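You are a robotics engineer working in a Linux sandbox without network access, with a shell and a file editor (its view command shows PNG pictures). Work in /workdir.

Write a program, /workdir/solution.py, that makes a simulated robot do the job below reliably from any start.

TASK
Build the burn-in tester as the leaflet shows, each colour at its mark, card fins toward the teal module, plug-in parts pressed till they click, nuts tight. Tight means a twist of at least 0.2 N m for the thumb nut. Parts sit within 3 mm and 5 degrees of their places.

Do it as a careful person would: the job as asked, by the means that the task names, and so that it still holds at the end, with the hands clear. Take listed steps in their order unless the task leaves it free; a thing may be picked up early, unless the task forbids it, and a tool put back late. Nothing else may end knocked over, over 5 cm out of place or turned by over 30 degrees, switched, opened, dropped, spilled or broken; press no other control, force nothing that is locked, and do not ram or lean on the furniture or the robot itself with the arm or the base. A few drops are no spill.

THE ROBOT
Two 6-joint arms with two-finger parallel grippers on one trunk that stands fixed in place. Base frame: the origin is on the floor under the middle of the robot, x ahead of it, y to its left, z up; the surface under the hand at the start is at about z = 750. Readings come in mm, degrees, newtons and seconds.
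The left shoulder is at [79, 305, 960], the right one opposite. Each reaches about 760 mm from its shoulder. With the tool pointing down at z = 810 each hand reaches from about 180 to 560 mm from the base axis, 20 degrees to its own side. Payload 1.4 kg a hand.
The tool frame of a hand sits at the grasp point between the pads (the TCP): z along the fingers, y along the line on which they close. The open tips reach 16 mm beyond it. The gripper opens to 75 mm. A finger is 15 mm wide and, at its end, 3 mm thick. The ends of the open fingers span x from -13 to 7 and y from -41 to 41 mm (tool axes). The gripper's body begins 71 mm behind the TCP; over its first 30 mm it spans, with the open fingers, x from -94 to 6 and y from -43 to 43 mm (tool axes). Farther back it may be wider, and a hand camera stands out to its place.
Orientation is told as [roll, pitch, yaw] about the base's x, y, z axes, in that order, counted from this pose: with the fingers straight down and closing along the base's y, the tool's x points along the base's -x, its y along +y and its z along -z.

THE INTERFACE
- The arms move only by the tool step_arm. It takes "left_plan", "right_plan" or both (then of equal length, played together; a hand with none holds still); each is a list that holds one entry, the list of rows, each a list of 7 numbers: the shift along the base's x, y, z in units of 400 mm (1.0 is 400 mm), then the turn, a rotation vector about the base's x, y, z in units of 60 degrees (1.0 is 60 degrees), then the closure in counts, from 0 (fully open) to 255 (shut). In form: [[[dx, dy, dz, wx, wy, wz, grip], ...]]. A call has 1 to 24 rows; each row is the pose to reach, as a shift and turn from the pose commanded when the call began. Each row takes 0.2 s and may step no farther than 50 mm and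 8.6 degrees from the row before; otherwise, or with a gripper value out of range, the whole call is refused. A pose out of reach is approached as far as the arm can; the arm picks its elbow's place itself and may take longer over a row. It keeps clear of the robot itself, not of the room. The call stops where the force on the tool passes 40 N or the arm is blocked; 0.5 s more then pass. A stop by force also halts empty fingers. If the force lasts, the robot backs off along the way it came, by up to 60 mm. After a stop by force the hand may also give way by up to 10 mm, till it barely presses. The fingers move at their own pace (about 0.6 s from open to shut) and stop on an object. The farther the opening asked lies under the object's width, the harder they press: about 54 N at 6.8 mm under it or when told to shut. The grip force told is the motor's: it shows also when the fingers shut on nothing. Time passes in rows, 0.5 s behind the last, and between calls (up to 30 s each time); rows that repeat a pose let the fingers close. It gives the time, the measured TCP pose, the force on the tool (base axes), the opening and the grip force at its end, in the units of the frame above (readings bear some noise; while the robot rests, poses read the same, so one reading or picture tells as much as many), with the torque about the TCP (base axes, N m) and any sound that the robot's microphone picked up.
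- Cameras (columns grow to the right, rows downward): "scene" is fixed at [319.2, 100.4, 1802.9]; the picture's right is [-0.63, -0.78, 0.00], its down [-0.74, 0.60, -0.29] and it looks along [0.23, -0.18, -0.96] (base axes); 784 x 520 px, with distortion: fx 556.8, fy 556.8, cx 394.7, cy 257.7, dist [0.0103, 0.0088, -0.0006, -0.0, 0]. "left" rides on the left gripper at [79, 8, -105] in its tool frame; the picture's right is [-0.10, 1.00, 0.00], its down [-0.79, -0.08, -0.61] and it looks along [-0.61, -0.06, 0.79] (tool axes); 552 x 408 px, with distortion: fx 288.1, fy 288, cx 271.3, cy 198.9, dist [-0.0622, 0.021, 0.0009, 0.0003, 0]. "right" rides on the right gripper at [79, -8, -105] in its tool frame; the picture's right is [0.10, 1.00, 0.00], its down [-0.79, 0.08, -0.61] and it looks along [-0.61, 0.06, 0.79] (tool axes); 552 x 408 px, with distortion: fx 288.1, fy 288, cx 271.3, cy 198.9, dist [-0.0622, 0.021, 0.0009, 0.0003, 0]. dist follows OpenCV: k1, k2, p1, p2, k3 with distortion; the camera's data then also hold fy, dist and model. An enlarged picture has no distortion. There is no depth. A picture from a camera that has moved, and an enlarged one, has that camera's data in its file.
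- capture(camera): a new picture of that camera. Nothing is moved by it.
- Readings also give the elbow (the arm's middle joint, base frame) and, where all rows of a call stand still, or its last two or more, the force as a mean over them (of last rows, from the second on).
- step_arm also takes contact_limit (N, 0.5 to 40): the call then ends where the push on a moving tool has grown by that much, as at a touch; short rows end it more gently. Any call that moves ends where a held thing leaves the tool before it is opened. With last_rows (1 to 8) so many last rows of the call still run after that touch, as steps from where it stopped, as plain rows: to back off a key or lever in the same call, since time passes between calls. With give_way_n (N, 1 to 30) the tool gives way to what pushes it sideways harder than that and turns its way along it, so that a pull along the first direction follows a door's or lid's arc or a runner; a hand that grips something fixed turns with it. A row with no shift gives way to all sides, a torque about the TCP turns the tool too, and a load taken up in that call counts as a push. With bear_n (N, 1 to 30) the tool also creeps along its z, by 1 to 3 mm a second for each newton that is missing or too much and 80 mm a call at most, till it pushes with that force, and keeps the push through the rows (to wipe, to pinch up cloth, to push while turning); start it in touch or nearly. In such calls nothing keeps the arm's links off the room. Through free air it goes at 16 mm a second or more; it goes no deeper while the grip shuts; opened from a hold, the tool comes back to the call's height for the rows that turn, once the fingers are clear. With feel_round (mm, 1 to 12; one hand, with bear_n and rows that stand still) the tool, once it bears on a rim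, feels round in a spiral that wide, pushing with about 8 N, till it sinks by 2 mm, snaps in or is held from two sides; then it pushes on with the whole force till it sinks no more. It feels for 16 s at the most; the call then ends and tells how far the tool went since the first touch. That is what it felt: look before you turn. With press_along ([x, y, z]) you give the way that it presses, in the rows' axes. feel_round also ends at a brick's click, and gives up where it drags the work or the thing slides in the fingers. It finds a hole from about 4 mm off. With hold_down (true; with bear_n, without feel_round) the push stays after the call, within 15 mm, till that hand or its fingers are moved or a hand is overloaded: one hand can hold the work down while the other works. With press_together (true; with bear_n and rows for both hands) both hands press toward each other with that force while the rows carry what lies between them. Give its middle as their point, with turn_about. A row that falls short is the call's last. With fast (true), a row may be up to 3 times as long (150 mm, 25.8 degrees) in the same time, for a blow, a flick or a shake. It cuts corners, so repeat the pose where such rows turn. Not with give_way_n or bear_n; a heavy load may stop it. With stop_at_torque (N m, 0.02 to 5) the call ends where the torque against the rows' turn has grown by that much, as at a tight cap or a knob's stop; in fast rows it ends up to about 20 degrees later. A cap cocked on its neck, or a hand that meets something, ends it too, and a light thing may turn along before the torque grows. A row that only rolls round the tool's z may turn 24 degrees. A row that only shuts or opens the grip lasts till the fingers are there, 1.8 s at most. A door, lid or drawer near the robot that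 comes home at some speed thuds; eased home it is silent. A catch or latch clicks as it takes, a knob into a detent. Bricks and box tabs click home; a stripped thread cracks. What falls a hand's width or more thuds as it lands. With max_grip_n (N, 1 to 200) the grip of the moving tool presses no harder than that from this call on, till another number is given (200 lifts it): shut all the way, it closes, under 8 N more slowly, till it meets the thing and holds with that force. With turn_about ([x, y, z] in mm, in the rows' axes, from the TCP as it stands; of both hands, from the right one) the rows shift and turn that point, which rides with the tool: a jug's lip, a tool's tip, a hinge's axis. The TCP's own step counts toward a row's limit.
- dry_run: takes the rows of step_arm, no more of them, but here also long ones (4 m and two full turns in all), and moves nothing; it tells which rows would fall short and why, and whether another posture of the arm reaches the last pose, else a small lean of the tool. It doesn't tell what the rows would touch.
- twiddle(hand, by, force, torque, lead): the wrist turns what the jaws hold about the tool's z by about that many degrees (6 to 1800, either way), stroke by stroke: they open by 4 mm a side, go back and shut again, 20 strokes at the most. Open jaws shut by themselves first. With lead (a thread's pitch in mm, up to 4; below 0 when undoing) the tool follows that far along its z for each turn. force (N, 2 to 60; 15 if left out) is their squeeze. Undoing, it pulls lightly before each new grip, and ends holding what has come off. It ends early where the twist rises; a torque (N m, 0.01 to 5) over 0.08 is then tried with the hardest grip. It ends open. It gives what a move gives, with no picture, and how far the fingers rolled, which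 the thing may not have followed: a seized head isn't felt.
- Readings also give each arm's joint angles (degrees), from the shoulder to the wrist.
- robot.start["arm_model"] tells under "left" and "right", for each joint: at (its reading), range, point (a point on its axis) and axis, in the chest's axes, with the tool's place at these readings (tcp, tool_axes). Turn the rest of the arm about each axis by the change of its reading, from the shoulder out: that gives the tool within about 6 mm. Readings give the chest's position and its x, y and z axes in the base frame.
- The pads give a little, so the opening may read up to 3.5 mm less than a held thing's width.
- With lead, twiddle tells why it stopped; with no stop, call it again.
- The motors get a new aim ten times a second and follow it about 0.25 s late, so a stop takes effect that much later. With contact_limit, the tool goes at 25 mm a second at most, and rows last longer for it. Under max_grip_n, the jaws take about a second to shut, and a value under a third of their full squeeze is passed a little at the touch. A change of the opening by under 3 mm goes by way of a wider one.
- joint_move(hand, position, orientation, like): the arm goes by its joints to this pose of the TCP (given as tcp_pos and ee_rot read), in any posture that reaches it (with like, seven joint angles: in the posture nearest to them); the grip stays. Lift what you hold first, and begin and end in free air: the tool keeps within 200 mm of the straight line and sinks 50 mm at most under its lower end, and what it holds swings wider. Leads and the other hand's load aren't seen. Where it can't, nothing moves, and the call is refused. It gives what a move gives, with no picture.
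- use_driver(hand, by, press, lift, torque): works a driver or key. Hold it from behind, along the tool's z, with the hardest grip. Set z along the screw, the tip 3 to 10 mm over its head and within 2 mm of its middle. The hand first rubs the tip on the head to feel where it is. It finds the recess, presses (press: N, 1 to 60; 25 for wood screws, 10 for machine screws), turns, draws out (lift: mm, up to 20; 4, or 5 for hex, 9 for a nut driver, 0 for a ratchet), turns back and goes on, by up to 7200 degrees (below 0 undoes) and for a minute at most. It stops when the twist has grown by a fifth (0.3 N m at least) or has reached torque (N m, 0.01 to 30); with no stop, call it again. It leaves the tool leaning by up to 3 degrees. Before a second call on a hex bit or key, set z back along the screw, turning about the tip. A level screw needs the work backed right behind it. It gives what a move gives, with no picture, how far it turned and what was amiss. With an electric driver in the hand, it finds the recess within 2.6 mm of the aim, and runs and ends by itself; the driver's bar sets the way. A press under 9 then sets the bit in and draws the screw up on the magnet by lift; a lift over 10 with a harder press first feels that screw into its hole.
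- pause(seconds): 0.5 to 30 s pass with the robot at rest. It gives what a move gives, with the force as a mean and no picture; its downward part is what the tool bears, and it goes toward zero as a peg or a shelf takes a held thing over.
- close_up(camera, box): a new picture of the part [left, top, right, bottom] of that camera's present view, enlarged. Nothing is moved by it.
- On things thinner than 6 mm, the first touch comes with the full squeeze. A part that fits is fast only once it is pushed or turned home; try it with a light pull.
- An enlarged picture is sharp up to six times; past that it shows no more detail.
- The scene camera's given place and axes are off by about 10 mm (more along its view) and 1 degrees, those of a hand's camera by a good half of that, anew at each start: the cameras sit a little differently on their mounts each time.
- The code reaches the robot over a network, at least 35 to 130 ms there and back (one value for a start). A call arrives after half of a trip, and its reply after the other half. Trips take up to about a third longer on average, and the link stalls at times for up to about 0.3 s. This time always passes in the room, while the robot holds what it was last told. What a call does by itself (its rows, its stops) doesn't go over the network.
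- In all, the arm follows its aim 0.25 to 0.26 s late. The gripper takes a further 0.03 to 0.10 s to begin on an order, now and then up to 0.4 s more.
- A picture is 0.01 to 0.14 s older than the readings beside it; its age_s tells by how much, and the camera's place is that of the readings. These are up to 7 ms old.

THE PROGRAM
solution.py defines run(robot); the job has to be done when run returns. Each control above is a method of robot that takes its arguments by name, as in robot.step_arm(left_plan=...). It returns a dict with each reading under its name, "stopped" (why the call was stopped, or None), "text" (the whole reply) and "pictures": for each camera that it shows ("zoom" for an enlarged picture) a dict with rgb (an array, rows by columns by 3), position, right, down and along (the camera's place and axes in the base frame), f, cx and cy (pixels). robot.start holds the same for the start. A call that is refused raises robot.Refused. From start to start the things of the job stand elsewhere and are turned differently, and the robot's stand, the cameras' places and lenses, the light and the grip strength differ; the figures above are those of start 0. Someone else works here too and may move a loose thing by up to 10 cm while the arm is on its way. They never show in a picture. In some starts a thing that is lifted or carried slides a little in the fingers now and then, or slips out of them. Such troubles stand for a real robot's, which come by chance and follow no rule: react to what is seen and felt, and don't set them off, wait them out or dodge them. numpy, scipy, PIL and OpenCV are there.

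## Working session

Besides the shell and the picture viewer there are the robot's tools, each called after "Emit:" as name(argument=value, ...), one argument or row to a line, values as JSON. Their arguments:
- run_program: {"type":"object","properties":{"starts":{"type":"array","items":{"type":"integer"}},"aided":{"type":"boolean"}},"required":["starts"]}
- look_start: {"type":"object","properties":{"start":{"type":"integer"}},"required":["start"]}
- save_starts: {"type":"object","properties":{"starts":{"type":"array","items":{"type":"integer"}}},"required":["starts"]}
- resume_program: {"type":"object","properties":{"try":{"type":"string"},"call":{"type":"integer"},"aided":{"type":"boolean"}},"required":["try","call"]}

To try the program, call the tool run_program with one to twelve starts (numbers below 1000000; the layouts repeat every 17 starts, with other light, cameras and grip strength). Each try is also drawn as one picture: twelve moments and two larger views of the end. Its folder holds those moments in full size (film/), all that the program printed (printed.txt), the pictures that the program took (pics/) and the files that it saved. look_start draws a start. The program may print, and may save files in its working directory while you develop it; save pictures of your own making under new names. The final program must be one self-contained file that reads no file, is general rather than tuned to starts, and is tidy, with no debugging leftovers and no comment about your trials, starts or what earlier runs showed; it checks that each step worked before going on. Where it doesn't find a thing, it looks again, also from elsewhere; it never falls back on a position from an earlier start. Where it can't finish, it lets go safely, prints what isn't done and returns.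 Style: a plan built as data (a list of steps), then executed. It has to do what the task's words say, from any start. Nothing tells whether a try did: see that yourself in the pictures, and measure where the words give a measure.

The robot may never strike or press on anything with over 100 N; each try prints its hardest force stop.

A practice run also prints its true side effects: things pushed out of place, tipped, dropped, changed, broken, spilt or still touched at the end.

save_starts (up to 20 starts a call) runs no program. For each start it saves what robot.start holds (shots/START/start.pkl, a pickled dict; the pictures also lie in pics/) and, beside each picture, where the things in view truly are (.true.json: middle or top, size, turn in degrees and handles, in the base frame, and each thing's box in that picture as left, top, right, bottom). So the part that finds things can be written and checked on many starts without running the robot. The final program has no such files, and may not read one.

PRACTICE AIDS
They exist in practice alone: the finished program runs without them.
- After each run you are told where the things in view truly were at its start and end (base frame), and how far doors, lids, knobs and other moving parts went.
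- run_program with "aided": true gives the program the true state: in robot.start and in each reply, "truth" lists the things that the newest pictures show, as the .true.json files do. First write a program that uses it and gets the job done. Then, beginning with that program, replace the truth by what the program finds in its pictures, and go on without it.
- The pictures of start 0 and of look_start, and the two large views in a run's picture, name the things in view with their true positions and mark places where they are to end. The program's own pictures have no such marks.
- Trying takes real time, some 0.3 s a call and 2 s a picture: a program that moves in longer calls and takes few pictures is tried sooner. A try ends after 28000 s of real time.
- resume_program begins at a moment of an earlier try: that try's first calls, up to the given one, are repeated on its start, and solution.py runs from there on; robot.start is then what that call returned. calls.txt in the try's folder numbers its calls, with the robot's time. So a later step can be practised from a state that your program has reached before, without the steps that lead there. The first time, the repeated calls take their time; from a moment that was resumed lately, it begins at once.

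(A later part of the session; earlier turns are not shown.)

```bash
cd /workdir; cat dev/h.py; cat dev/lib.py; cat src/m_run.py
```

```text
from lib import *
import lib,os,re
from lib import _time,_T0
class Proxy:
    """counts calls, writes every call to trace.txt"""
    def __init__(s,robot,n=0): s.r=robot;s.n=n;s.start=robot.start;s.Refused=robot.Refused;s.f=open('trace.txt','w');s.last=robot.start;s.truth=robot.start.get('truth')
    def __getattr__(s,name):
        if name.startswith('__'): raise AttributeError(name)
        def call(**kw):
            s.n+=1
            if _time.time()-_T0>CAP[0]: raise TimeoutError
            o={k:(v if not k.endswith('_plan') else '%d rows to %s'%(len(v[0]),np.round(np.array(v[0][-1])*(400,400,400,60,60,60,1),1).tolist())) for k,v in kw.items()}
            try: r=getattr(s.r,name)(**kw)
            except Exception as e: s.f.write('%d %s %s REFUSED %s\n'%(s.n,name,o,e));s.f.flush();raise
            t=' | '.join(l for l in r.get('text','').split('\n') if not re.match(r'(left_|right_|chest|time|truth|left joints|right joints|stops so far)',l) and 'centre' not in l)
            h='left' if 'left_plan' in kw or kw.get('hand')=='left' else 'right'
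            if h+'_tcp_pos' in r and name not in('capture','close_up'): t='t%.1f %s %s F%s T%s g%s/%s '%(r['time'],r[h+'_tcp_pos'],r[h+'_ee_rot'],r[h+'_contact_force'],r[h+'_torque'],r[h+'_finger_gap'],r[h+'_finger_force'])+t;s.last=r
            else: t=''
            if r.get('truth'): s.truth=r['truth']
            s.f.write('%d %s %s -> %s\n'%(s.n,name,o,t[:700]));s.f.flush();return r
        return call
    def __reduce__(s): return (int,(s.n,))
def checkpoint(c,name):
    pickle.dump(c,open('ck_%s.pkl'%name,'wb'));log('CHECKPOINT',name,c.robot.n)
def restore(robot,run,name):
    c=pickle.load(open('/workdir/runs/%s/ck_%s.pkl'%(run,name),'rb'));c.robot=Proxy(robot,c.robot)
    for a in c.arms.values(): a.robot=c.robot
    for p,q in zip(c.things,make_kit()):
        for k in('grips','entry','turns','tilts','cue','lies','rescues','twins','core','loose'): setattr(p,k,getattr(q,k))
        for k in('astray','traces','misses'): p.__dict__.setdefault(k,getattr(q,k))
    return c
def go(c,first=0,last=99,skip=(),most=0):
    plan=make_plan()[:last];bad=0
    for n,step in list(enumerate(plan))[first:]:
        if n in skip: continue
        log('#### STEP',n,step.title);checkpoint(c,str(n))
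        try: ok=carry_out(c,step)
        except TimeoutError: print('TIME CAP',n,step.title);return
        if not ok:
            checkpoint(c,'fail%d'%n);give_up(c);print('NOT DONE',n,step.title);bad+=1
            if bad>most or n<4: return
    print('done')
class Dropper(Proxy):
    """practice only: opens the fingers for a moment after so many rows"""
    side=None
    def step_arm(s,**kw):
        k=s.side and s.side+'_plan'
        if k in kw:
            rows=[list(r) for r in kw[k][0]]
            if s.rows<len(rows):
                i=s.rows;rows=rows[:i+3]+[list(rows[min(i+2,len(rows)-1)]) for _ in range(4)];rows=rows[:24]
                for r in rows[i:i+2]: r[6]=s.open
                s.side=None;log('DROP at row',i);r=dict(Proxy.__getattr__(s,'step_arm')(**{**kw,k:[rows]}))
                s.cell.arms[k[:-5]].take(r);r['stopped']='the held thing left the tool';return r
            s.rows-=len(rows)
        return Proxy.__getattr__(s,'step_arm')(**kw)
def arm_drop(c,arm,rows): r=c.robot;r.cell=c;r.side=arm.side;r.rows=rows;r.open=255*(1-min(75,arm.gap+9)/75)
def drop_plan(c,wanted):
    """wanted: {(kind, nth pick of the kind): rows after the grip}"""
    old=lib.take_hold;count={}
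    def take(cell,thing,grasp):
        old(cell,thing,grasp);n=count[thing.kind]=count.get(thing.kind,0)+1
        if (thing.kind,n) in wanted: arm_drop(cell,grasp.arm,wanted[thing.kind,n])
    lib.take_hold=take
def which_start(robot):
    f='/workdir/dev/startmap.pkl'
    return pickle.load(open(f,'rb')).get(tuple(np.round(robot.start['right_tcp_pos']+robot.start['left_tcp_pos'],1)))
def truth_near(c,p):
    return [{k:v for k,v in t.items() if k not in('box','size')} for t in c.robot.truth or [] if norm(np.array(t['centre'])-apply(p.pose,p.shape.middle))<25 and p.kind in t['name']]
import os,glob,sys,pickle,time
for _f in sorted(glob.glob('/workdir/src/*.py')): exec(compile(open(_f).read(),_f,'exec'))
exec(open('/workdir/dev/devlog.py').read())
np.set_printoptions(precision=2,suppress=True,linewidth=200)
from mont import mont
def load(s,run='006'): return pickle.load(open(f'/workdir/runs/{run}_start{s}/log.pkl','rb'))['log']
def draw(view,bodies,scale=1,gamma=.7,im=None,flip=False,crop=None):
    im=cv2.resize((255*(view.rgb/255.)**gamma).astype(np.uint8)[...,::-1],None,fx=scale,fy=scale,interpolation=cv2.INTER_CUBIC)
    for k,(s,p) in enumerate(bodies):
        e=Edges(view,s,p,[b for j,b in enumerate(bodies) if j!=k],limit=9000)
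        if not e.count: continue
        px,n=e.locate(p)
        for q,nn,pa in zip(px,n,e.painted):
            t=nn[::-1]*(1,-1);c=(q+.5)*scale-.5
            cv2.line(im,tuple(((c-t*1.2)*16).astype(int)),tuple(((c+t*1.2)*16).astype(int)),(0,0,255) if pa else (255,255,0),1,cv2.LINE_AA,4)
    if crop is not None: im=im[int(crop[1]*scale):int(crop[3]*scale),int(crop[0]*scale):int(crop[2]*scale)]
    return cv2.rotate(im,cv2.ROTATE_180) if flip else im
def tune(make,par,data,free=None,iters=3,fixed=(),spread=(20,20,20,4,4,4),reach=3,pw=.3):
    """data: list of [view,pose,others]; bundle-adjusts shape parameters"""
    par=dict(par);names=[k for k in (free or par) if k not in fixed]
    for it in range(iters):
        S=make(par);alts=[]
        for k in names:
            q=dict(par);q[k]+=1e-3;alts.append(make(q))
        H=np.eye(len(names)+1)*pw;g=np.zeros(len(names)+1);rs=[]
        for d in data:
            v,p=d[0],d[1];oth=d[2] if len(d)>2 else ()
            sp=d[3] if len(d)>3 else spread
            f=fit_shape([v],S,p,sp,oth,reaches=(3,2,2));p=d[1]=f.pose
            e=Edges(v,S,p,oth,limit=9000)
            if e.count<8: continue
            e.learn_colours(p);px,n,off,w=e.measure(p,reach);Jp=e.slopes(p,n)
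            eye=apply(inv(p),v.pose[:3,3]);base=S.outline(eye)[0];cols=[]
            for a in alts:
                o=a.outline(eye)[0]
                cols.append((((o-base)[e.index]@p[:3,:3].T)*Jp[:,:3]).sum(1)/1e-3 if len(o)==len(base) else np.zeros(e.count))
            Jq=np.array(cols+[np.sign(e.step.sum(1))*0]).T
            w=w/(1+(off/1.)**2);rs.append(np.sqrt((w*off**2).sum()/w.sum()))
            A=Jp.T@(Jp*w[:,None])+np.diag(1/np.maximum(sp,1e-3)**2);B=Jq.T@(Jp*w[:,None])
            H+=Jq.T@(Jq*w[:,None])-B@np.linalg.solve(A,B.T);g+=Jq.T@(w*off)-B@np.linalg.solve(A,Jp.T@(w*off))
        x=np.linalg.solve(H,g)
        for k,dx in zip(names,x): par[k]+=float(np.clip(dx*1.3,-.8,.8))
    print('rms',np.round(rs,2));print({k:round(v,2) for k,v in par.items()})
    return par
def tool_of(r,h): return pose(r[h+'_tcp_pos'],Rotation.from_euler('xyz',r[h+'_ee_rot'],degrees=True).as_matrix()@DOWN)
KEPT=[]
def keep(tag,view,arm=None,**kw):
    os.makedirs('kept',exist_ok=True)
    KEPT.append(dict(tag=tag,rgb=view.rgb,f=view.f,centre=view.centre,pose=view.pose.copy(),blind=view.blind,tool=arm and arm.pose,side=arm and arm.side,gap=arm and arm.gap,**kw));pickle.dump(KEPT[-1],open('kept/%03d.pkl'%(len(KEPT)-1),'wb'));KEPT[-1]=None;return view
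def dump(**kw): pickle.dump(dict(log=KEPT,**kw),open('log.pkl','wb'))
def unkeep(d):
    p=d['pose'];v=View(dict(rgb=d['rgb'],f=d['f'],cx=d['centre'][0],cy=d['centre'][1],position=p[:3,3],right=p[:3,0],down=p[:3,1],along=p[:3,2]));v.blind=d['blind'];v.d=d;v.tag=d['tag'];return v
def views_of(run,pre=''): return [unkeep(d) for d in (pickle.load(open(f,'rb')) for f in sorted(glob.glob(f'/workdir/runs/{run}/kept/*.pkl'))) if d['tag'].startswith(pre)]
def pic(v,g=.7): return (255*(v.rgb/255.)**g).astype(np.uint8)[::-1,::-1,::-1]
def quiet(): _LOG[0]=open('log.txt','w')
def truth_things(r):
    out=[]
    for t in r['truth']:
        n=t['name'];c=t['centre'];p=flat(c[0],c[1],t['yaw']+90,t['foot_top_z'][0]);w=n.split()[0]
        s={'retaining':bar_shape,'fan':fan_shape,'plug-in':relay_shape,'network':lambda:module_shape('teal'),'power':lambda:module_shape('grey')}.get(w)
        s=s() if s else card_shape(w) if 'card' in n else fuse_shape(w) if 'fuse' in n else None
        if s: out.append(Thing(n,s,p))
    return out
def tune2(make,par,data,fixed=(),reaches=(10,8,6,5,4,3,3,2),pw=.15,cap=1.5):
    """data: [view,pose,others,spread,anchor]; priors stay anchored"""
    par=dict(par);names=[k for k in par if k not in fixed]
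    for reach in reaches:
        S=make(par);alts=[make({**par,k:par[k]+1e-3}) for k in names]
        H=np.eye(len(names))*pw;g=np.zeros(len(names));rs=[];back=[]
        for d in data:
            v,p,oth,sp,anchor=d;e=Edges(v,S,p,oth,limit=9000)
            if e.count<8: continue
            if reach<5: e.learn_colours(p)
            px,n,off,w=e.measure(p,reach);Jp=e.slopes(p,n)
            eye=apply(inv(p),v.pose[:3,3]);base=S.outline(eye)[0];cols=[]
            for a in alts:
                o=a.outline(eye)[0]
                cols.append((((o-base)[e.index]@p[:3,:3].T)*Jp[:,:3]).sum(1)/1e-3 if len(o)==len(base) else np.zeros(e.count))
            Jq=np.array(cols).T;w=w/(1+(off/(reach/2.5))**2);rs.append(np.sqrt((w*off**2).sum()/w.sum()));w=w/(1+w.sum()/100)
            P=np.diag(1/np.maximum(sp,1e-3)**2);A=Jp.T@(Jp*w[:,None])+P;B=Jq.T@(Jp*w[:,None]);b=Jp.T@(w*off)-P@between(anchor,p)
            H+=Jq.T@(Jq*w[:,None])-B@np.linalg.solve(A,B.T);g+=Jq.T@(w*off)-B@np.linalg.solve(A,b);back.append((d,A,B,b))
        x=np.clip(np.linalg.solve(H,g),-cap,cap)
        for k,dx in zip(names,x): par[k]+=float(dx)
        for d,A,B,b in back: d[1]=nudged(d[1],np.linalg.solve(A,b-B.T@x))
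    print('rms',np.round(rs,2));print({k:round(v,2) for k,v in par.items()})
    return par


# ---------------------------------------------------------------- the plan

ATTEMPTS = 7
Step = namedtuple('Step', 'title action arguments needs_survey', defaults=((), True))


def make_plan():
    plan = [Step('find the chassis and read its marks', find_chassis, (), False),
            Step('find the edges of the bench', measure_bench, (), False),
            Step('find the parts', survey, (), False),
            Step('draw the chassis within reach', draw_near)]
    for kind, seats in SEATS.items():
        for index in reversed(range(len(seats))):
            name = f'{kind} {index + 1} of {len(seats)}'
            plan.append(Step('fit ' + name, fit_part, (kind, index)))
            if kind == 'nut':
                plan.append(Step('tighten ' + name, tighten, (index,)))
    return plan + [Step('take the hands away', Cell.park, (), False)]


def clear_hands(cell):
    """Takes both hands off the work and lays down what they hold, unless it can't stand by itself."""
    for arm in cell.arms.values():
        arm.relax()
        if arm.held:
            arm.move(shifted(arm.pose, Z * 30), stride=7, free=False)
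            if not arm.held.loose:
                lay_aside(cell, arm)
        elif norm(between(arm.pose, PARKED[arm.side])[:3]) > 50:
            withdraw(arm, arm.opening or arm.gap + 10)


def carry_out(cell, step):
    """Does a step, and after trouble looks round and tries it again; true if it got done."""
    for attempt in range(ATTEMPTS):
        try:
            if attempt:
                clear_hands(cell)
                if step.needs_survey:
                    survey(cell)
            step.action(cell, *step.arguments)
            return True
        except (Trouble, cell.robot.Refused) as trouble:
            print(f'{step.title}: {trouble}')
            log('TROUBLE', step.title, trouble)
    return False


def give_up(cell):
    """Lays down what a hand still holds and takes the hands away."""
    try:
        clear_hands(cell)
        for arm in cell.arms.values():
            if arm.held:
                lay_aside(cell, arm)
        cell.park()
    except (Trouble, cell.robot.Refused) as trouble:
        print(f'while taking the hands away: {trouble}')


def run(robot):
    cell, plan = Cell(robot), make_plan()
    for number, step in enumerate(plan):
        if not carry_out(cell, step):
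            give_up(cell)
            print('Not done: ' + '; '.join(step.title for step in plan[number:]))
            return
    askew = [part.name for part in cell.contents(cell.chassis) if part.lean > 5]
    print('Not done: set straight the ' + ', '.join(askew) if askew else 'The tester is built.')
```

```bash
cd /workdir; cat src/g_parts.py src/i_plan.py
```

```text
# ---------------------------------------------------------------- things, grips and seats

PRESSES = (9, 15, 21)  # N, one after the other till a part clicks
TILTS = (0, 6, 12, 18, 21, 24, 30, 35, 40, 44, 48, 51, 54)

# yaw of the closing line from the thing's y, height of the gripped point, width there, spare opening, cost,
# how far the tips reach past the point, and by how much the closing line may slope or stand askew
Grip = namedtuple('Grip', 'yaw height width spare cost depth cants swivels', defaults=(0, 8, (0,), (0,)))

# the colours by which a thing is spotted (None: its own), the width and height of that patch,
# its reach from the thing's middle, how well the colours have to match, and the shifts along y that may deceive
Cue = namedtuple('Cue', 'looks width height slack least slips', defaults=(0.55, ()))

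# entry is how far above its seat a part first meets the chassis, lies are the turns in which it rests on a table,
# rescues are the grips that take it from any side once it has fallen, and twins are the turns that leave it looking the same
UP, SIDE, END, OVER, ROUND = (0, 0, 0), (90, 0, 0), (0, 90, 0), (180, 0, 0), (0, 0, 180)
Kind = namedtuple('Kind', 'cue entry grips lies rescues twins', defaults=(0, (), (), (), [ROUND]))
KINDS = {
    'chassis': Kind(Cue(['pcb'], 150, 14, 60, 0.4)),
    'card rack': Kind(Cue(['dark'], 60, 20, 70, 0.6, (-32, 32))),
    'fan tray': Kind(Cue(['dark'], 45, 30, 70, 0.6)),
    'fuse strip': Kind(Cue(['dark'], 30, 5, 80, 0.6, (-36, 36)), 0, [Grip(90, 9, 8.6, 14, 0, 4)]),
    'bar rest': Kind(Cue(['dark', 'grey'], 30, 15, 80, 0.6)),
    'module': Kind(Cue(None, 24, 20, 14), 5.5, [Grip(0, 16, 30, 16), Grip(90, 16, 52, 14, 12)],
                   (UP, SIDE, END, OVER), [Grip(0, 16, 30, 16, 30, 5), Grip(90, 16, 52, 14, 30, 5)]),
    'relay': Kind(Cue(None, 24, 28, 14), 5.5, [Grip(0, 22, 28, 16), Grip(90, 22, 21, 16)],
                  (UP, SIDE, END, OVER), [Grip(0, 21, 28, 16, 30, 5), Grip(90, 21, 21, 16, 30, 5)]),
    'fan': Kind(Cue(None, 30, 30, 30), 16, [Grip(0, 50, 60, 13), Grip(0, 57, 60, 13, 14), Grip(90, 50, 15, 16, 15)],
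                (UP, END, SIDE), [Grip(0, 46, 60, 13, 30, 4), Grip(90, 44, 15, 16, 30, 4)],
                [(90, 0, 0), (-90, 0, 0), OVER, ROUND, (0, 180, 0), (0, 127.28, 127.28), (0, 127.28, -127.28)]),
    'card': Kind(Cue(['dark'], 40, 10, 40), 25.8, [Grip(0, 58, 11.7, 12), Grip(90, 62.5, 47.6, 12, 40)],
                 ((92, 0, 0), (-84.5, 0, 0), OVER), [Grip(90, 58.5, 47.6, 12, 30, 3), Grip(0, 58.5, 11.7, 12, 30, 4)], []),
    'fuse': Kind(Cue(None, 10, 5, 14), 7.5, [Grip(90, 21, 5.1, 12), Grip(0, 21, 18.8, 10, 25)],
                 (END, OVER), [Grip(0, 14, 18.8, 10, 30, 1), Grip(90, 14, 5.1, 12, 30, 3)]),
    'bar': Kind(Cue(None, 22, 9, 80), 19.4, [Grip(90, 9.5, 22, 16), Grip(90, 4.5, 23, 7, 0, 6.5, (-21, -19, -16, 16, 19, 21)),
                                             Grip(90, 4.5, 23, 7, 40, 6.5, (-35, -31, -27, -24, 24, 27, 31, 35))],
                (UP,), [Grip(90, 8.5, 22, 14, 20, 4.5, (0,), (0, -15, 15, -25, 25, -35, 35, -45, 45))], [OVER]),
    'nut': Kind(Cue(None, 24, 10, 14), 10.4, [Grip(0, 9, 24.5, 14, 0, 6, (0, -10, 10))],
                (UP, END, OVER), [Grip(0, 8.5, 24.5, 14, 30, 4)], [Z * yaw for yaw in range(3, 360, 3)])}


class Thing:
    """A rigid thing and where it is believed to be; slot is its pose in the frame of its holder, if it has one."""

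    def __init__(self, kind, shape, holder=None, slot=(0, 0, 0)):
        self.kind, self.shape, self.pose, self.holder, self.slot = kind, shape, None, holder, pose(slot)
        self.cue, self.entry, self.grips, lies, self.rescues, self.twins = KINDS[kind]
        self.paint, self.strokes, self.misses, self.lean = PAINTS[shape.paint[0]], 0, 0, 0.0
        self.name = f'{self.paint} {kind}' if kind in KIT_PAINTS else kind
        self.turns, self.tilts = (range(0, 180, 15), (0,)) if kind == 'nut' else ((0,), TILTS)
        self.loose = kind in ('card', 'fuse')  # it stands only in a slot, and has some play there
        self.core = (shape.lo[0] + shape.hi[0]) / 2.0
        self.lies = [self.grounded(pose(-rot(lie) @ shape.middle, rot(lie)), 0) for lie in lies]
        self.astray, self.traces = False, []  # whether it may lie anyhow, and where it has been of late

    @property
    def body(self):
        return self.shape, self.pose

    def corners(self, margin=0.0):
        return apply(self.pose, self.shape.middle + CUBE * ((self.shape.high - self.shape.low) / 2 + margin))

    def leave(self, place, lost=False):
        """Notes that the part has left a place; lost says that it may now lie anyhow near there."""
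        self.traces = [apply(place, self.shape.middle)[:2], *self.traces[:1]]
        self.pose, self.holder, self.astray, self.misses = None, None, self.astray or lost, int(lost)

    def grounded(self, place, floor=TABLE):
        return shifted(place, Z * (floor - apply(place, self.shape.points)[:, 2].min()))

    def settled(self, place, within=6.0):
        """The pose without the slight lean that it shows against standing or against one of the lies."""
        up = max((place[:3, :3] @ lie[2, :3] for lie in (np.eye(4), *self.lies)), key=itemgetter(2))
        lean = np.degrees(np.cross(up, Z))
        turn = rot(lean * (norm(lean) < within and up[2] > 0)) @ place[:3, :3]
        return pose(apply(place, self.core) - turn @ self.core, turn)

    def handiest(self, place):
        """Of the poses that look the same, the one that is nearest to a lie and best to grip."""
        def merit(p):
            return 9 * max(p[2, :3] @ lie[2, :3] for lie in self.lies) - abs(p[2, 1]) + 0.3 * abs(p[1, 1]) - 0.1 * p[0, 2]

        return max((place @ self.spun(twin) for twin in (UP, *self.twins)), key=merit)

    def spun(self, turn):
        return pose(self.core, rot(turn)) @ pose(-self.core)


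def make_kit():
    """The chassis, the holders and the parts, in the order in which they are looked for."""
    rack, tray = Thing('card rack', rack_shape()), Thing('fan tray', fan_tray_shape())
    strip, rest = Thing('fuse strip', fuse_strip_shape()), Thing('bar rest', bar_rest_shape())
    kit = [Thing('chassis', chassis_shape(KIT_PAINTS)), rack, tray, strip, rest, Thing('bar', bar_shape(), rest, (0, 0, 12))]
    kit += [Thing('card', card_shape(paint), rack, (0, 64 - 32 * k, 4)) for k, paint in enumerate(KIT_PAINTS['card'])]
    kit += [Thing('fuse', fuse_shape(paint), strip, (0, 72 - 36 * k, 4)) for k, paint in enumerate(KIT_PAINTS['fuse'])]
    kit += [Thing('module', module_shape(paint)) for paint in KIT_PAINTS['module']]
    for y in (48, -48):
        kit += [Thing('fan', fan_shape(), tray, (0, y, 4)), Thing('relay', relay_shape()), Thing('nut', nut_shape())]
    return kit


# the seats of each kind of part in the chassis' frame, from +y to -y, the kinds in the leaflet's order
SEATS = {'module': [(-45, y, PCB) for y in (106, -106)], 'relay': [(58, y, PCB) for y in (106, -106)],
         'fan': [(71, y, PCB) for y in (36, -36)], 'card': [(12, y, PCB + 1.4) for y in ROW],
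         'fuse': [(-57.7, y, PCB + 0.4) for y in ROW], 'bar': [(12, 0, POST_TOP)],
         'nut': [(*post, POST_TOP + 9) for post in POSTS]}


# ---------------------------------------------------------------- choosing grasps

STANDOFF = 55.0
DRAG = 65.0
PINCH = Grip(0, 8.4, 10, 8, 0, -6, (-64, 64))
RAKE = Grip(0, 1.3, 0, 0, 0, -2, (-64, -56, 56, 64))
WORK_X, WORK_Y = 398.0, -45.0  # where the chassis has to stand for upright hands to reach both studs
STEEP_TILTS = (*range(0, 30, 6), *range(30, 55), 58, 62, 66, 70)

# a pose of a part, how far it is lifted from there, by how much the fingers open there at the most,
# how hard it is pressed there and whether the closing line is levelled for it
Station = namedtuple('Station', 'pose lift spare press level', defaults=(25, OPEN, 0, False))


class Grasp:
    """A pose of the tool in the part's frame; level is that pose once the shut fingers have set the part square."""

    def __init__(self, arm, grip, turn, tilt, cant=0.0, swivel=0.0, rough=False):
        self.arm, self.tilt, self.cant, self.width = arm, tilt, cant, grip.width
        self.rough = rough or bool(cant)  # the fingertips may graze what the part lies on
        self.opening = min(OPEN, grip.width + grip.spare + 0.7 * abs(swivel))
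        self.pose, self.level = (pose(Z * grip.height, rot(Z * (grip.yaw + turn + yaw)) @ rot(X * slope) @ aim(0, tilt))
                                 @ pose(Z * (grip.depth - TIP)) for slope, yaw in ((cant, swivel), (0, 0)))
        self.cost = grip.cost + abs(cant) + abs(swivel) + (0 if rough else 0.5 * abs(tilt - 12))

    def like(self, other):
        return self.arm is other.arm and norm(rotvec(self.pose @ inv(other.pose))) < 10

    def suits(self, lie):
        """Whether the gripper clears the table when the part lies on it that way."""
        tool = flat(0, 0, 0, TABLE + 3 * bool(self.cant)) @ lie @ self.level
        return tool[2, 2] < -0.3 and crowding_cost(self.arm, tool, self.opening, [], -1.5) < np.inf


def grasps_of(part, arms, exact=True):
    """The grasps that are good for fitting the part or, if not exact, at least for moving it."""
    grasps = [Grasp(arm, grip, turn + flip, tilt, cant) for arm in arms for grip in part.grips for turn in part.turns
              for flip in (0, 180) for tilt in (part.tilts if exact else STEEP_TILTS)
              for cant in grip.cants if not (exact and cant)]
    if part.astray and (part.loose or not exact):
        tilts = range(-42, 61, 2) if exact or part.kind == 'bar' else range(-180, 180, 2)
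        grasps += [Grasp(arm, shallower, flip, tilt, 0, swivel, True) for arm in arms for grip in part.rescues
                   for shallower in (grip, grip._replace(cost=grip.cost + 12, depth=grip.depth - 2))
                   for flip in (0, 180) for tilt in tilts for swivel in grip.swivels]
    return grasps


def reach_cost(arm, tool, station):
    """How hard it is for the arm to get to the tool's pose, to press there and to get away; infinite if it can't."""
    room = arm.room(tool) if tool[2, 2] < -0.2 else 0
    least = room if room < 3 else min(room, arm.room(shifted(tool, Z * station.lift)), arm.room(tool @ pose(-Z * STANDOFF)))
    if least < (7 if station.press else 3):
        return np.inf
    pressing = arm.room(arm.real(arm.strained(arm.reading_for(tool), -Z * station.press))) if station.press else room
    barred = sum(norm(between(tool, goal) * (1, 1, 1, 6, 6, 6)) < 100 for goal in arm.barred)
    return max(0.0, 35 - room) ** 2 / 25 + 5 * max(0.0, 10 - least) + max(0.0, -pressing) + 60 * barred


def crowding_cost(arm, tool, opening, bodies, least):
    """How near the gripper comes to other things there and on its way there; infinite if it hits them."""
    points = gripper_points(opening, arm.camera)
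    tips = points[:, 2] > -12
    near = clearance(apply(tool, points[tips]), bodies)
    if near <= least:
        return np.inf
    far = clearance(np.r_[apply(tool, points[~tips]), apply(tool @ pose(-Z * STANDOFF), points)], bodies)
    return np.inf if far < 1.5 else 3 * max(0.0, 2.5 - near) + 2 * max(0.0, 10 - far) + 10 * max(0.0, 3 - far)


def rank(grasps, stations, bodies):
    """Cost and grasp, cheapest first, of those that work at every station."""
    queue = [(grasp.cost, k, 0) for k, grasp in enumerate(grasps)]
    heapq.heapify(queue)
    while queue:
        cost, k, checks = heapq.heappop(queue)
        if checks == 2 * len(stations):
            yield cost, grasps[k]
            continue
        grasp, station = grasps[k], stations[checks % len(stations)]
        tool = station.pose @ (grasp.level if station.level else grasp.pose)
        if checks < len(stations):
            cost += reach_cost(grasp.arm, tool, station)
        else:
            opening = min(grasp.opening, grasp.width + station.spare)
            cost += crowding_cost(grasp.arm, tool, opening, bodies, -2.0 if grasp.cant else -1.0 if grasp.rough else 0.3)
        if cost < np.inf:
            heapq.heappush(queue, (cost, k, checks + 1))


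def best_grasp(grasps, stations, bodies):
    return next(rank(grasps, stations, bodies), (np.inf, None))


def workable(grasps, stations, bodies, count, lie):
    """The cheapest few grasps, unlike each other, that suit the lie and work at the stations."""
    found = []
    for _, grasp in rank([grasp for grasp in grasps if grasp.suits(lie)], stations, bodies):
        if not any(map(grasp.like, found)):
            found.append(grasp)
        if len(found) == count:
            break
    return found


def free_spots(cell, part, lie, near):
    """For each spot on the front of the bench, the nearest first, the part's poses in that lie that have room round them."""
    spots, bodies = np.mgrid[290:561:30, -430:351:30].reshape(2, -1).T, cell.obstacles(part)
    outline = apply(lie, part.shape.corners)
    low, high = outline.min(0) - 28, outline.max(0) + 28
    footprint = np.mgrid[low[0]:high[0]:8j, low[1]:high[1]:12j, 10:11].reshape(3, -1).T
    for spot in sorted(spots, key=lambda spot: norm(spot - near)):
        places = [flat(*spot, yaw) for yaw in range(0, 360, 15)]
        yield [place @ lie for place in places if apply(place, footprint)[:, 0].min() > cell.front + 15
               and clearance(apply(place, footprint), bodies) > 8]


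def plan_move(cell, part, lie, firsts, seconds, onward):
    """A first grasp and a place where it lays the part in that lie, for one of the second grasps to take it onward."""
    origin, bodies, best = Station(part.pose), cell.obstacles(part), (np.inf, None, None)
    firsts = workable(firsts, [origin], bodies, 4, lie)
    if firsts:
        bases = [grasps[0].arm.chain.base for grasps in (firsts, seconds if onward else firsts)]
        least = best_grasp(firsts, [origin], bodies)[0] + best_grasp(seconds, onward, bodies)[0] + 30 * part.astray
        for tried, places in enumerate(free_spots(cell, part, lie, np.mean(bases, axis=0) * (0, 1) + (380, 0))):
            for place in places:
                cost, first = best_grasp(firsts, [origin, Station(shifted(place, Z * 3), level=True)], bodies)
                if cost < best[0]:
                    cost += best_grasp(seconds, [Station(place), *onward], bodies)[0]
                    best = min(best, (cost, first, place), key=itemgetter(0))
            if best[0] < least + 5 + tried / 2:
                break
    return best[1:]


def plan_staging(cell, part, arms, goal):
    """A grasp that takes the part and a place to lay it down, from which it reaches the goal in the fewest further moves."""
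    movers, bodies = grasps_of(part, cell.arms.values(), False), cell.obstacles(part)
    wanted, onward = grasps_of(part, arms), [goal]
    lies = dict(enumerate(part.lies if part.astray else part.lies[:not part.loose]))
    while wanted:
        reached = []
        for key in list(lies):
            seconds = workable(wanted, onward, bodies, 8, lies[key])
            if seconds:
                reached.append(lies.pop(key))
                grasp, place = plan_move(cell, part, reached[-1], movers, seconds, onward)
                if onward and not grasp and part.pose[2, :3] @ reached[-1][2, :3] < 0.9:  # then first into that lie, anywhere
                    grasp, place = plan_move(cell, part, reached[-1], movers, workable(movers, [], bodies, 8, reached[-1]), [])
                if grasp:
                    return grasp, place
        wanted, onward = [grasp for grasp in movers if lies and any(map(grasp.suits, reached))], []
    return None, None


def plan_dragging(cell, part):
    """A grasp with the hand on its side, for the sake of reach: on the rim of an upright nut, or else on top of the part."""
    grip, spot = PINCH, part.pose
    if part.kind != 'nut' or part.pose[2, 2] < 0.99:
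        grip, spot = RAKE, flat(*apply(part.pose, part.core)[:2], 0, apply(part.pose, part.shape.points)[:, 2].max())
    grasps = [Grasp(arm, grip, turn, 0, cant) for arm in cell.arms.values() for turn in range(0, 360, 4) for cant in grip.cants]
    for _, grasp in rank(grasps, [Station(spot, 12)], cell.obstacles(part)):
        way = [shifted(spot, DRAG * share * grasp.arm.inward(spot)) for share in (0.5, 1)]
        if best_grasp([grasp], [Station(place, 12) for place in way], cell.obstacles(part))[1]:
            grasp.pose = inv(part.pose) @ spot @ grasp.pose
            return grasp
    return None


def find_lane(cell):
    """The least room on the roomiest way that brings the chassis to where both arms can work, and that way."""
    chassis = cell.chassis
    (x, y), yaw = chassis.pose[:2, 3], yaw_of(chassis.pose)
    xs, ys = np.linspace(x, WORK_X, int(abs(x - WORK_X) / 10) + 2), y + np.arange(-120, 121, 4.0)
    points = np.concatenate([apply(t.pose, t.shape.points[::3]) for t in cell.things
                             if t.pose is not None and chassis not in (t, t.holder)])
    aside = np.abs(points[:, 1] - ys[:, None]) - chassis.shape.high[1]
    room = np.array([np.maximum(np.abs(points[:, 0] - x) - chassis.shape.high[0], aside).min(1) for x in xs])
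    penalty = np.maximum(35 - room, 0) ** 2 / 10 + 20 * np.maximum(8 - room, 0) ** 2
    swerve = np.where(np.abs(ys - ys[:, None]) < 13, (ys - ys[:, None]) ** 2 / 8, np.inf)
    cost, origins = np.where(ys == y, 0, np.inf), []
    for row in penalty[1:]:
        origins.append((cost + swerve).argmin(1))
        cost = (cost + swerve).min(1) + row
    columns = [(cost + 4 * penalty[-1] + (ys - WORK_Y) ** 2 / 100).argmin()]
    for origin in origins[:0:-1]:
        columns.insert(0, origin[columns[0]])
    way = [flat(*stop) for stop in zip(xs[1:], ys[columns], np.linspace(yaw, 0, len(columns) + 1)[1:])]
    return room[np.arange(1, len(xs)), columns].min(), way
```

```bash
cd /workdir; cat src/k_skills.py
```

```text
# ---------------------------------------------------------------- taking and moving things

RESTING = (4, 4, 1.2, 0.4, 0.4, 3)


def inspect(cell, arm, thing):
    """Measures a resting thing with the hand camera; its holder and its neighbours there follow."""
    play_room = (1, 1, 1, 2.5, 2.5, 2.5) if thing.astray else np.multiply((0, 0, 0, 2, 1, 0), thing.loose)
    for margin, doubt in ((16, 1), (45, 3)):
        view = arm.look(thing.corners(margin))
        covariance = scatter(np.multiply(RESTING, (doubt, doubt, 1, 1, 1, doubt))) + scatter(play_room, thing.pose)
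        fit = search_shape([view], thing.shape, thing.pose, covariance, cell.bodies(thing))
        log('inspect', thing.name, arm.side, fit.share, fit.count, between(thing.pose, fit.pose))
        keep('inspect ' + thing.name, view, arm, bodies=[(thing.shape, fit.pose)], guess=thing.pose, others=cell.bodies(thing))
        mixed_up = thing.holder and thing.misses < 2 and wrong_paint(view, thing, fit.pose)
        if fit.share > 0.45 and not mixed_up:
            leaning = norm(between(thing.pose, thing.settled(thing.pose, 30))[3:]) > 1
            place = thing.settled(right_way_up(thing, view, fit.pose) if thing.astray else fit.pose, 6 if leaning else 30)
            if thing.holder:
                cell.put(thing.holder, shifted(thing.holder.pose, place[:3, 3] - thing.pose[:3, 3]))
            cell.put(thing, place)
            return
    raise Trouble(f'the {thing.name} is not where it was')


def approach(cell, thing, grasp):
    """Brings the hand before the thing and measures it from there."""
    arm = grasp.arm
    cell.park(arm)
    arm.opening = grasp.opening
    arm.travel(thing.pose @ grasp.pose @ pose(-Z * STANDOFF))
    before = thing.pose
    inspect(cell, arm, thing)
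    if norm(between(before, thing.pose) * (1, 1, 0, 1, 1, 1)) > 12 * max(1, thing.misses):
        raise Trouble(f'the {thing.name} has moved')


def take_hold(cell, thing, grasp):
    arm = grasp.arm
    approach(cell, thing, grasp)
    goal = thing.pose @ grasp.pose
    for back in (30, 20):
        arm.move(goal @ pose(-Z * (back + 10)), goal @ pose(-Z * back), stride=12)
    arm.move(goal, stride=7, free=not grasp.rough)
    log(' at', between(goal, arm.pose), arm.force)
    if norm(between(goal, arm.pose)[:3] * (1, 1, not grasp.rough)) > 1.5:
        arm.settle(goal, 8 * goal[:3, 2], 1.5)
    arm.grip(0, max_grip_n=200)
    if 1 < arm.gap - grasp.width < 5:  # the fingertips have met the holder
        log(' too low', between(goal, arm.pose), arm.gap)
        arm.grip(grasp.opening)
        arm.settle(shifted(goal, Z * 2), -Z * 5, 1.5, 2)
        arm.grip(0)
    log(' gripped', between(goal, arm.pose), arm.gap)
    if not arm.grips(grasp.width):
        raise Trouble(f'the fingers missed the {thing.name}')


def withdraw(arm, opening):
    """Opens the fingers and draws the hand back along them."""
    arm.grip(min(OPEN, opening))
    arm.move(arm.pose @ pose(-Z * 20), arm.eased(arm.pose @ pose(-Z * STANDOFF), 10), stride=14)


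def pick(cell, part, grasp):
    """Takes the part and lifts it clear."""
    arm = grasp.arm
    part.misses += 1
    take_hold(cell, part, grasp)
    slide = (apply(inv(arm.pose) @ part.pose @ grasp.pose, PAD) - PAD) * (1, 0, 1)
    arm.held, arm.grasp = part, grasp
    arm.in_hand = arm.gripped = shifted(inv(grasp.level), slide)
    part.leave(part.pose)
    lifted = shifted(arm.pose, Z * 28)
    arm.move(lifted, stride=7, free=False)
    if grasp.cant:  # such a grip is less sure, so the part is brought nearer before it goes higher
        arm.move(shifted(lifted, 70 * arm.inward(lifted)), stride=20)
    log(' lifted', arm.gap)


def measure_held(cell, arm, view):
    """Finds how the part lies in the hand: as it was gripped or, if that fits far worse, as it has slid or turned."""
    part, pads, guess = arm.held, arm.pose @ pose(PAD), arm.pose @ arm.gripped
    best = Fit(guess)
    for slide, sag, turn, tries in ((0.7, 1.2, 3 if part.astray else 0.4, 4), (2, 4, 0.4, 6), (2, 4, 6, 8)):
        covariance = scatter((slide, 0.3, slide, 0.6, turn, 0.6), guess, pads) + scatter((0, 0, sag, 0, 0, 0))
        fit = search_shape([view], part.shape, guess, covariance, cell.bodies(), 0.8, tries)
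        log(' in hand' if slide < 1 else '  loose', fit.share, fit.count, between(arm.gripped, inv(arm.pose) @ fit.pose))
        if slide < 1 or (fit.share > 0.7 and fit.count > 1.3 * best.count + 8):
            best = fit
        if best.share > 0.8:
            break
    if best.share > 0.45:
        arm.in_hand = inv(arm.pose) @ best.pose
        if norm(between(guess, best.pose)) > 5:
            arm.gripped = arm.in_hand


def let_go(arm, spare):
    """Releases the part where it is."""
    part, part.pose = arm.held, arm.pose @ arm.in_hand
    arm.held = None
    withdraw(arm, arm.grasp.width + spare)


def set_down(cell, arm, place):
    """Puts the part in the hand on the table."""
    part, grasp = arm.held, arm.grasp
    goal = place @ grasp.level
    arm.travel(shifted(goal, Z * 25), cell.bodies())
    arm.move(shifted(goal, Z * 8), shifted(goal, Z * 1), stride=5, free=False, force=-2 * Z)
    log(' set down', between(goal, arm.pose), arm.force, arm.gap)
    arm.relax()
    let_go(arm, grasp.opening - grasp.width)
    part.pose = part.grounded(part.settled(part.pose, 30))


def lay_aside(cell, arm):
    """Puts the part in the hand on a free spot of the table."""
    part, bodies = arm.held, cell.obstacles()
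    lie = next(filter(arm.grasp.suits, part.lies), np.eye(4))
    for tried, places in enumerate(free_spots(cell, part, lie, arm.chain.base * (0, 0.8) + (400, 0))):
        for place in places:
            if best_grasp([arm.grasp], [Station(shifted(place, Z * 3), level=True)], bodies)[0] < arm.grasp.cost + 5 + tried:
                return set_down(cell, arm, place)
    raise Trouble(f'there is no room to lay down the {part.name}')


def drag(cell, nut, grasp):
    """Slips one finger under the rim of a nut that is too far off to be gripped, pinches it and draws it nearer."""
    arm = grasp.arm
    approach(cell, nut, grasp)
    goal, inward = nut.pose @ grasp.pose, arm.inward(nut.pose)
    back = goal[:3, 2] * (-1, -1, 0) / norm(goal[:2, 2])
    arm.move(shifted(goal, 26 * back + 14 * Z), stride=10)
    arm.settle(shifted(goal, 12 * back + 6 * Z), -8 * back - 4 * Z, 2)
    log(' over', between(goal, arm.pose))
    arm.move(shifted(goal, 10 * back), stride=3, free=False, force=-1.5 * Z)
    log(' touch', between(goal, arm.pose), arm.force)
    for beyond in (3, 5.5, 8, 10.5):
        play({arm: arm.commands([shifted(goal, -beyond * back)], 2, bearing=-1.5 * Z)})
        log(' under', between(goal, arm.pose), arm.force)
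        if between(goal, arm.pose)[:3] @ back < -0.5:
            break
    arm.grip(0, max_grip_n=20)
    log(' pinched', between(goal, arm.pose), arm.force, arm.gap)
    if arm.gap < grasp.width - 3.5:
        raise Trouble('the fingers missed the nut')
    end = shifted(goal, DRAG * inward)
    arm.move(shifted(goal, 8 * Z), shifted(end, 8 * Z), shifted(end, 3 * Z), stride=5, free=False)
    log(' drawn', between(end, arm.pose), arm.force, arm.gap)
    arm.grip(grasp.opening + 4)
    arm.move(shifted(end, 12 * back + 2 * Z), stride=3, free=False)
    withdraw(arm, grasp.opening + 4)
    cell.put(nut, shifted(nut.pose, DRAG * inward))


def rake(cell, part, grasp):
    """Bears on a fallen part that is too far off to be gripped with the shut fingertips, and draws it nearer."""
    arm = grasp.arm
    approach(cell, part, grasp)
    goal, way = part.pose @ grasp.pose, DRAG * arm.inward(part.pose)
    arm.settle(shifted(goal, 6 * Z), -8 * Z, 2)
    arm.move(goal, stride=2, free=False, force=-4 * Z)
    log(' on top', between(goal, arm.pose), arm.force)
    play({arm: arm.commands([shifted(goal, way)], 3, bearing=-4 * Z)})
    log(' raked', between(goal, arm.pose), arm.force)
    arm.move(shifted(arm.pose, 20 * Z), stride=7, free=False)
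    withdraw(arm, 0)
    cell.put(part, shifted(part.pose, way))


def make_room(cell):
    """Slides the fuse strip aside, by no more than it takes, where it narrows the chassis' way too much."""
    strip = cell.of_kind('fuse strip')[0]
    start, least = strip.pose, find_lane(cell)[0]
    outward = Y * np.sign(start[1, 3] - cell.chassis.pose[1, 3])
    options = []
    for shift in range(10, 36, 5) if least < 6 else ():
        cell.put(strip, shifted(start, shift * outward))
        options.append((min(find_lane(cell)[0], 10) - shift / 100, shift))
    cell.put(strip, start)
    room, shift = max(options, default=(least, 0))
    log('lane', least, room, shift)
    stations = [Station(start), Station(shifted(start, shift * outward))]
    grasp = room > least + 2 and best_grasp(grasps_of(strip, cell.arms.values()), stations, cell.obstacles(strip, *cell.contents(strip)))[1]
    if grasp:
        take_hold(cell, strip, grasp)
        before = grasp.arm.pose
        grasp.arm.move(shifted(before, shift * outward), stride=5, free=False)
        grasp.arm.relax()
        cell.put(strip, grasp.arm.pose @ inv(before) @ strip.pose)
        withdraw(grasp.arm, grasp.opening)


def haul(cell):
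    """Takes the chassis by both posts and draws it along the lane."""
    chassis, holds = cell.chassis, {}
    for arm, (x, y) in zip((cell.arms['left'], cell.arms['right']), POSTS):
        tool = arm.eased(chassis.pose @ pose((x, y, 68), aim(-10 * np.sign(y), 30)))
        holds[arm], arm.opening = inv(chassis.pose) @ tool, 40
        if norm(holds[arm][:2, 3] - (x, y)) > 1:
            raise Trouble('the chassis is out of reach')
        arm.travel(tool @ pose(-Z * 45))
    if not all([cell.sight_chassis(arm, arm.look()) for arm in holds]):
        raise Trouble('the chassis is not where it was')

    def lead(way, **options):
        return move_together({arm: [place @ hold for place in way] for arm, hold in holds.items()}, **options)

    def hands_off():
        return np.mean([between(chassis.pose @ hold, arm.pose)[:3] for arm, hold in holds.items()], axis=0) * (1, 1, 0)

    way = find_lane(cell)[1]
    lead([chassis.pose], stride=15)
    for arm in holds:
        arm.opening = 0
    lead([chassis.pose], free=False)
    log('gaps', [arm.gap for arm in holds], hands_off())
    if not all(arm.grips(11) for arm in holds):
        raise Trouble('the fingers missed the posts')
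    cell.loosen_chassis(6, 2)
    cell.put(chassis, way[-1])
    if lead(way, free=False):
        log('lag', hands_off(), [arm.force for arm in holds])
        lead(steps(way[-1], shifted(way[-1], -hands_off()), 3), free=False)
    play({arm: steps(arm.command, arm.strained(arm.reading, np.zeros(3)), 3) for arm in holds})
    cell.put(chassis, shifted(chassis.pose, hands_off()))
    for arm in holds:
        arm.opening = 40
    play({arm: [arm.command] for arm in holds})
    move_together({arm: [arm.pose @ pose(-Z * 45)] for arm in holds})
    if not all([cell.sight_chassis(arm, arm.look()) for arm in holds]):
        raise Trouble('the chassis did not follow')
    log('chassis', between(flat(0, 0), chassis.pose))


def draw_near(cell):
    """Brings the chassis to where both hands can work on it upright."""
    if cell.chassis.pose[0, 3] > WORK_X + 10:
        make_room(cell)
        haul(cell)
        survey(cell)
    if cell.chassis.pose[0, 3] > WORK_X + 10:
        raise Trouble('the chassis is still too far off')


def fetch(cell, kind, paint, seat):
    """Gets a part for the seat into a hand that can fit it, by way of a nearer place if need be."""
    parts = [part for part in cell.of_kind(kind) if part.holder is not cell.chassis and paint in (None, part.paint)]
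    arms = turning_arms(cell, seat) if kind == 'nut' else list(cell.arms.values())
    for _ in range(6):
        goal = Station(cell.chassis.pose @ seat, parts[0].entry + 25, 7, PRESSES[-1] * (kind not in ('bar', 'nut')))
        cost, grasp, part = min(((*best_grasp(grasps_of(part, arms), [Station(part.pose), goal], cell.obstacles(part)), part)
                                 for part in parts), key=itemgetter(0))
        if grasp:
            log('== ', part.name, grasp.arm.side, grasp.width, grasp.tilt, cost)
            pick(cell, part, grasp)
            return grasp.arm
        parts.sort(key=lambda part: min(norm(part.pose[:2, 3] - arm.chain.base) for arm in cell.arms.values()))
        grasp, place = plan_staging(cell, parts[0], arms, goal)
        if grasp:
            log('== stage', parts[0].name, grasp.arm.side, grasp.tilt, grasp.cant, between(flat(0, 0), place))
            pick(cell, parts[0], grasp)
            set_down(cell, grasp.arm, place)
            continue
        grasp = (kind == 'nut' or parts[0].astray) and plan_dragging(cell, parts[0])
        if not grasp:
            break
        log('== drag', parts[0].name, grasp.arm.side, grasp.cant)
        (drag if grasp.width else rake)(cell, parts[0], grasp)
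    raise Trouble(f'no hand can bring a {kind} to its seat')
```

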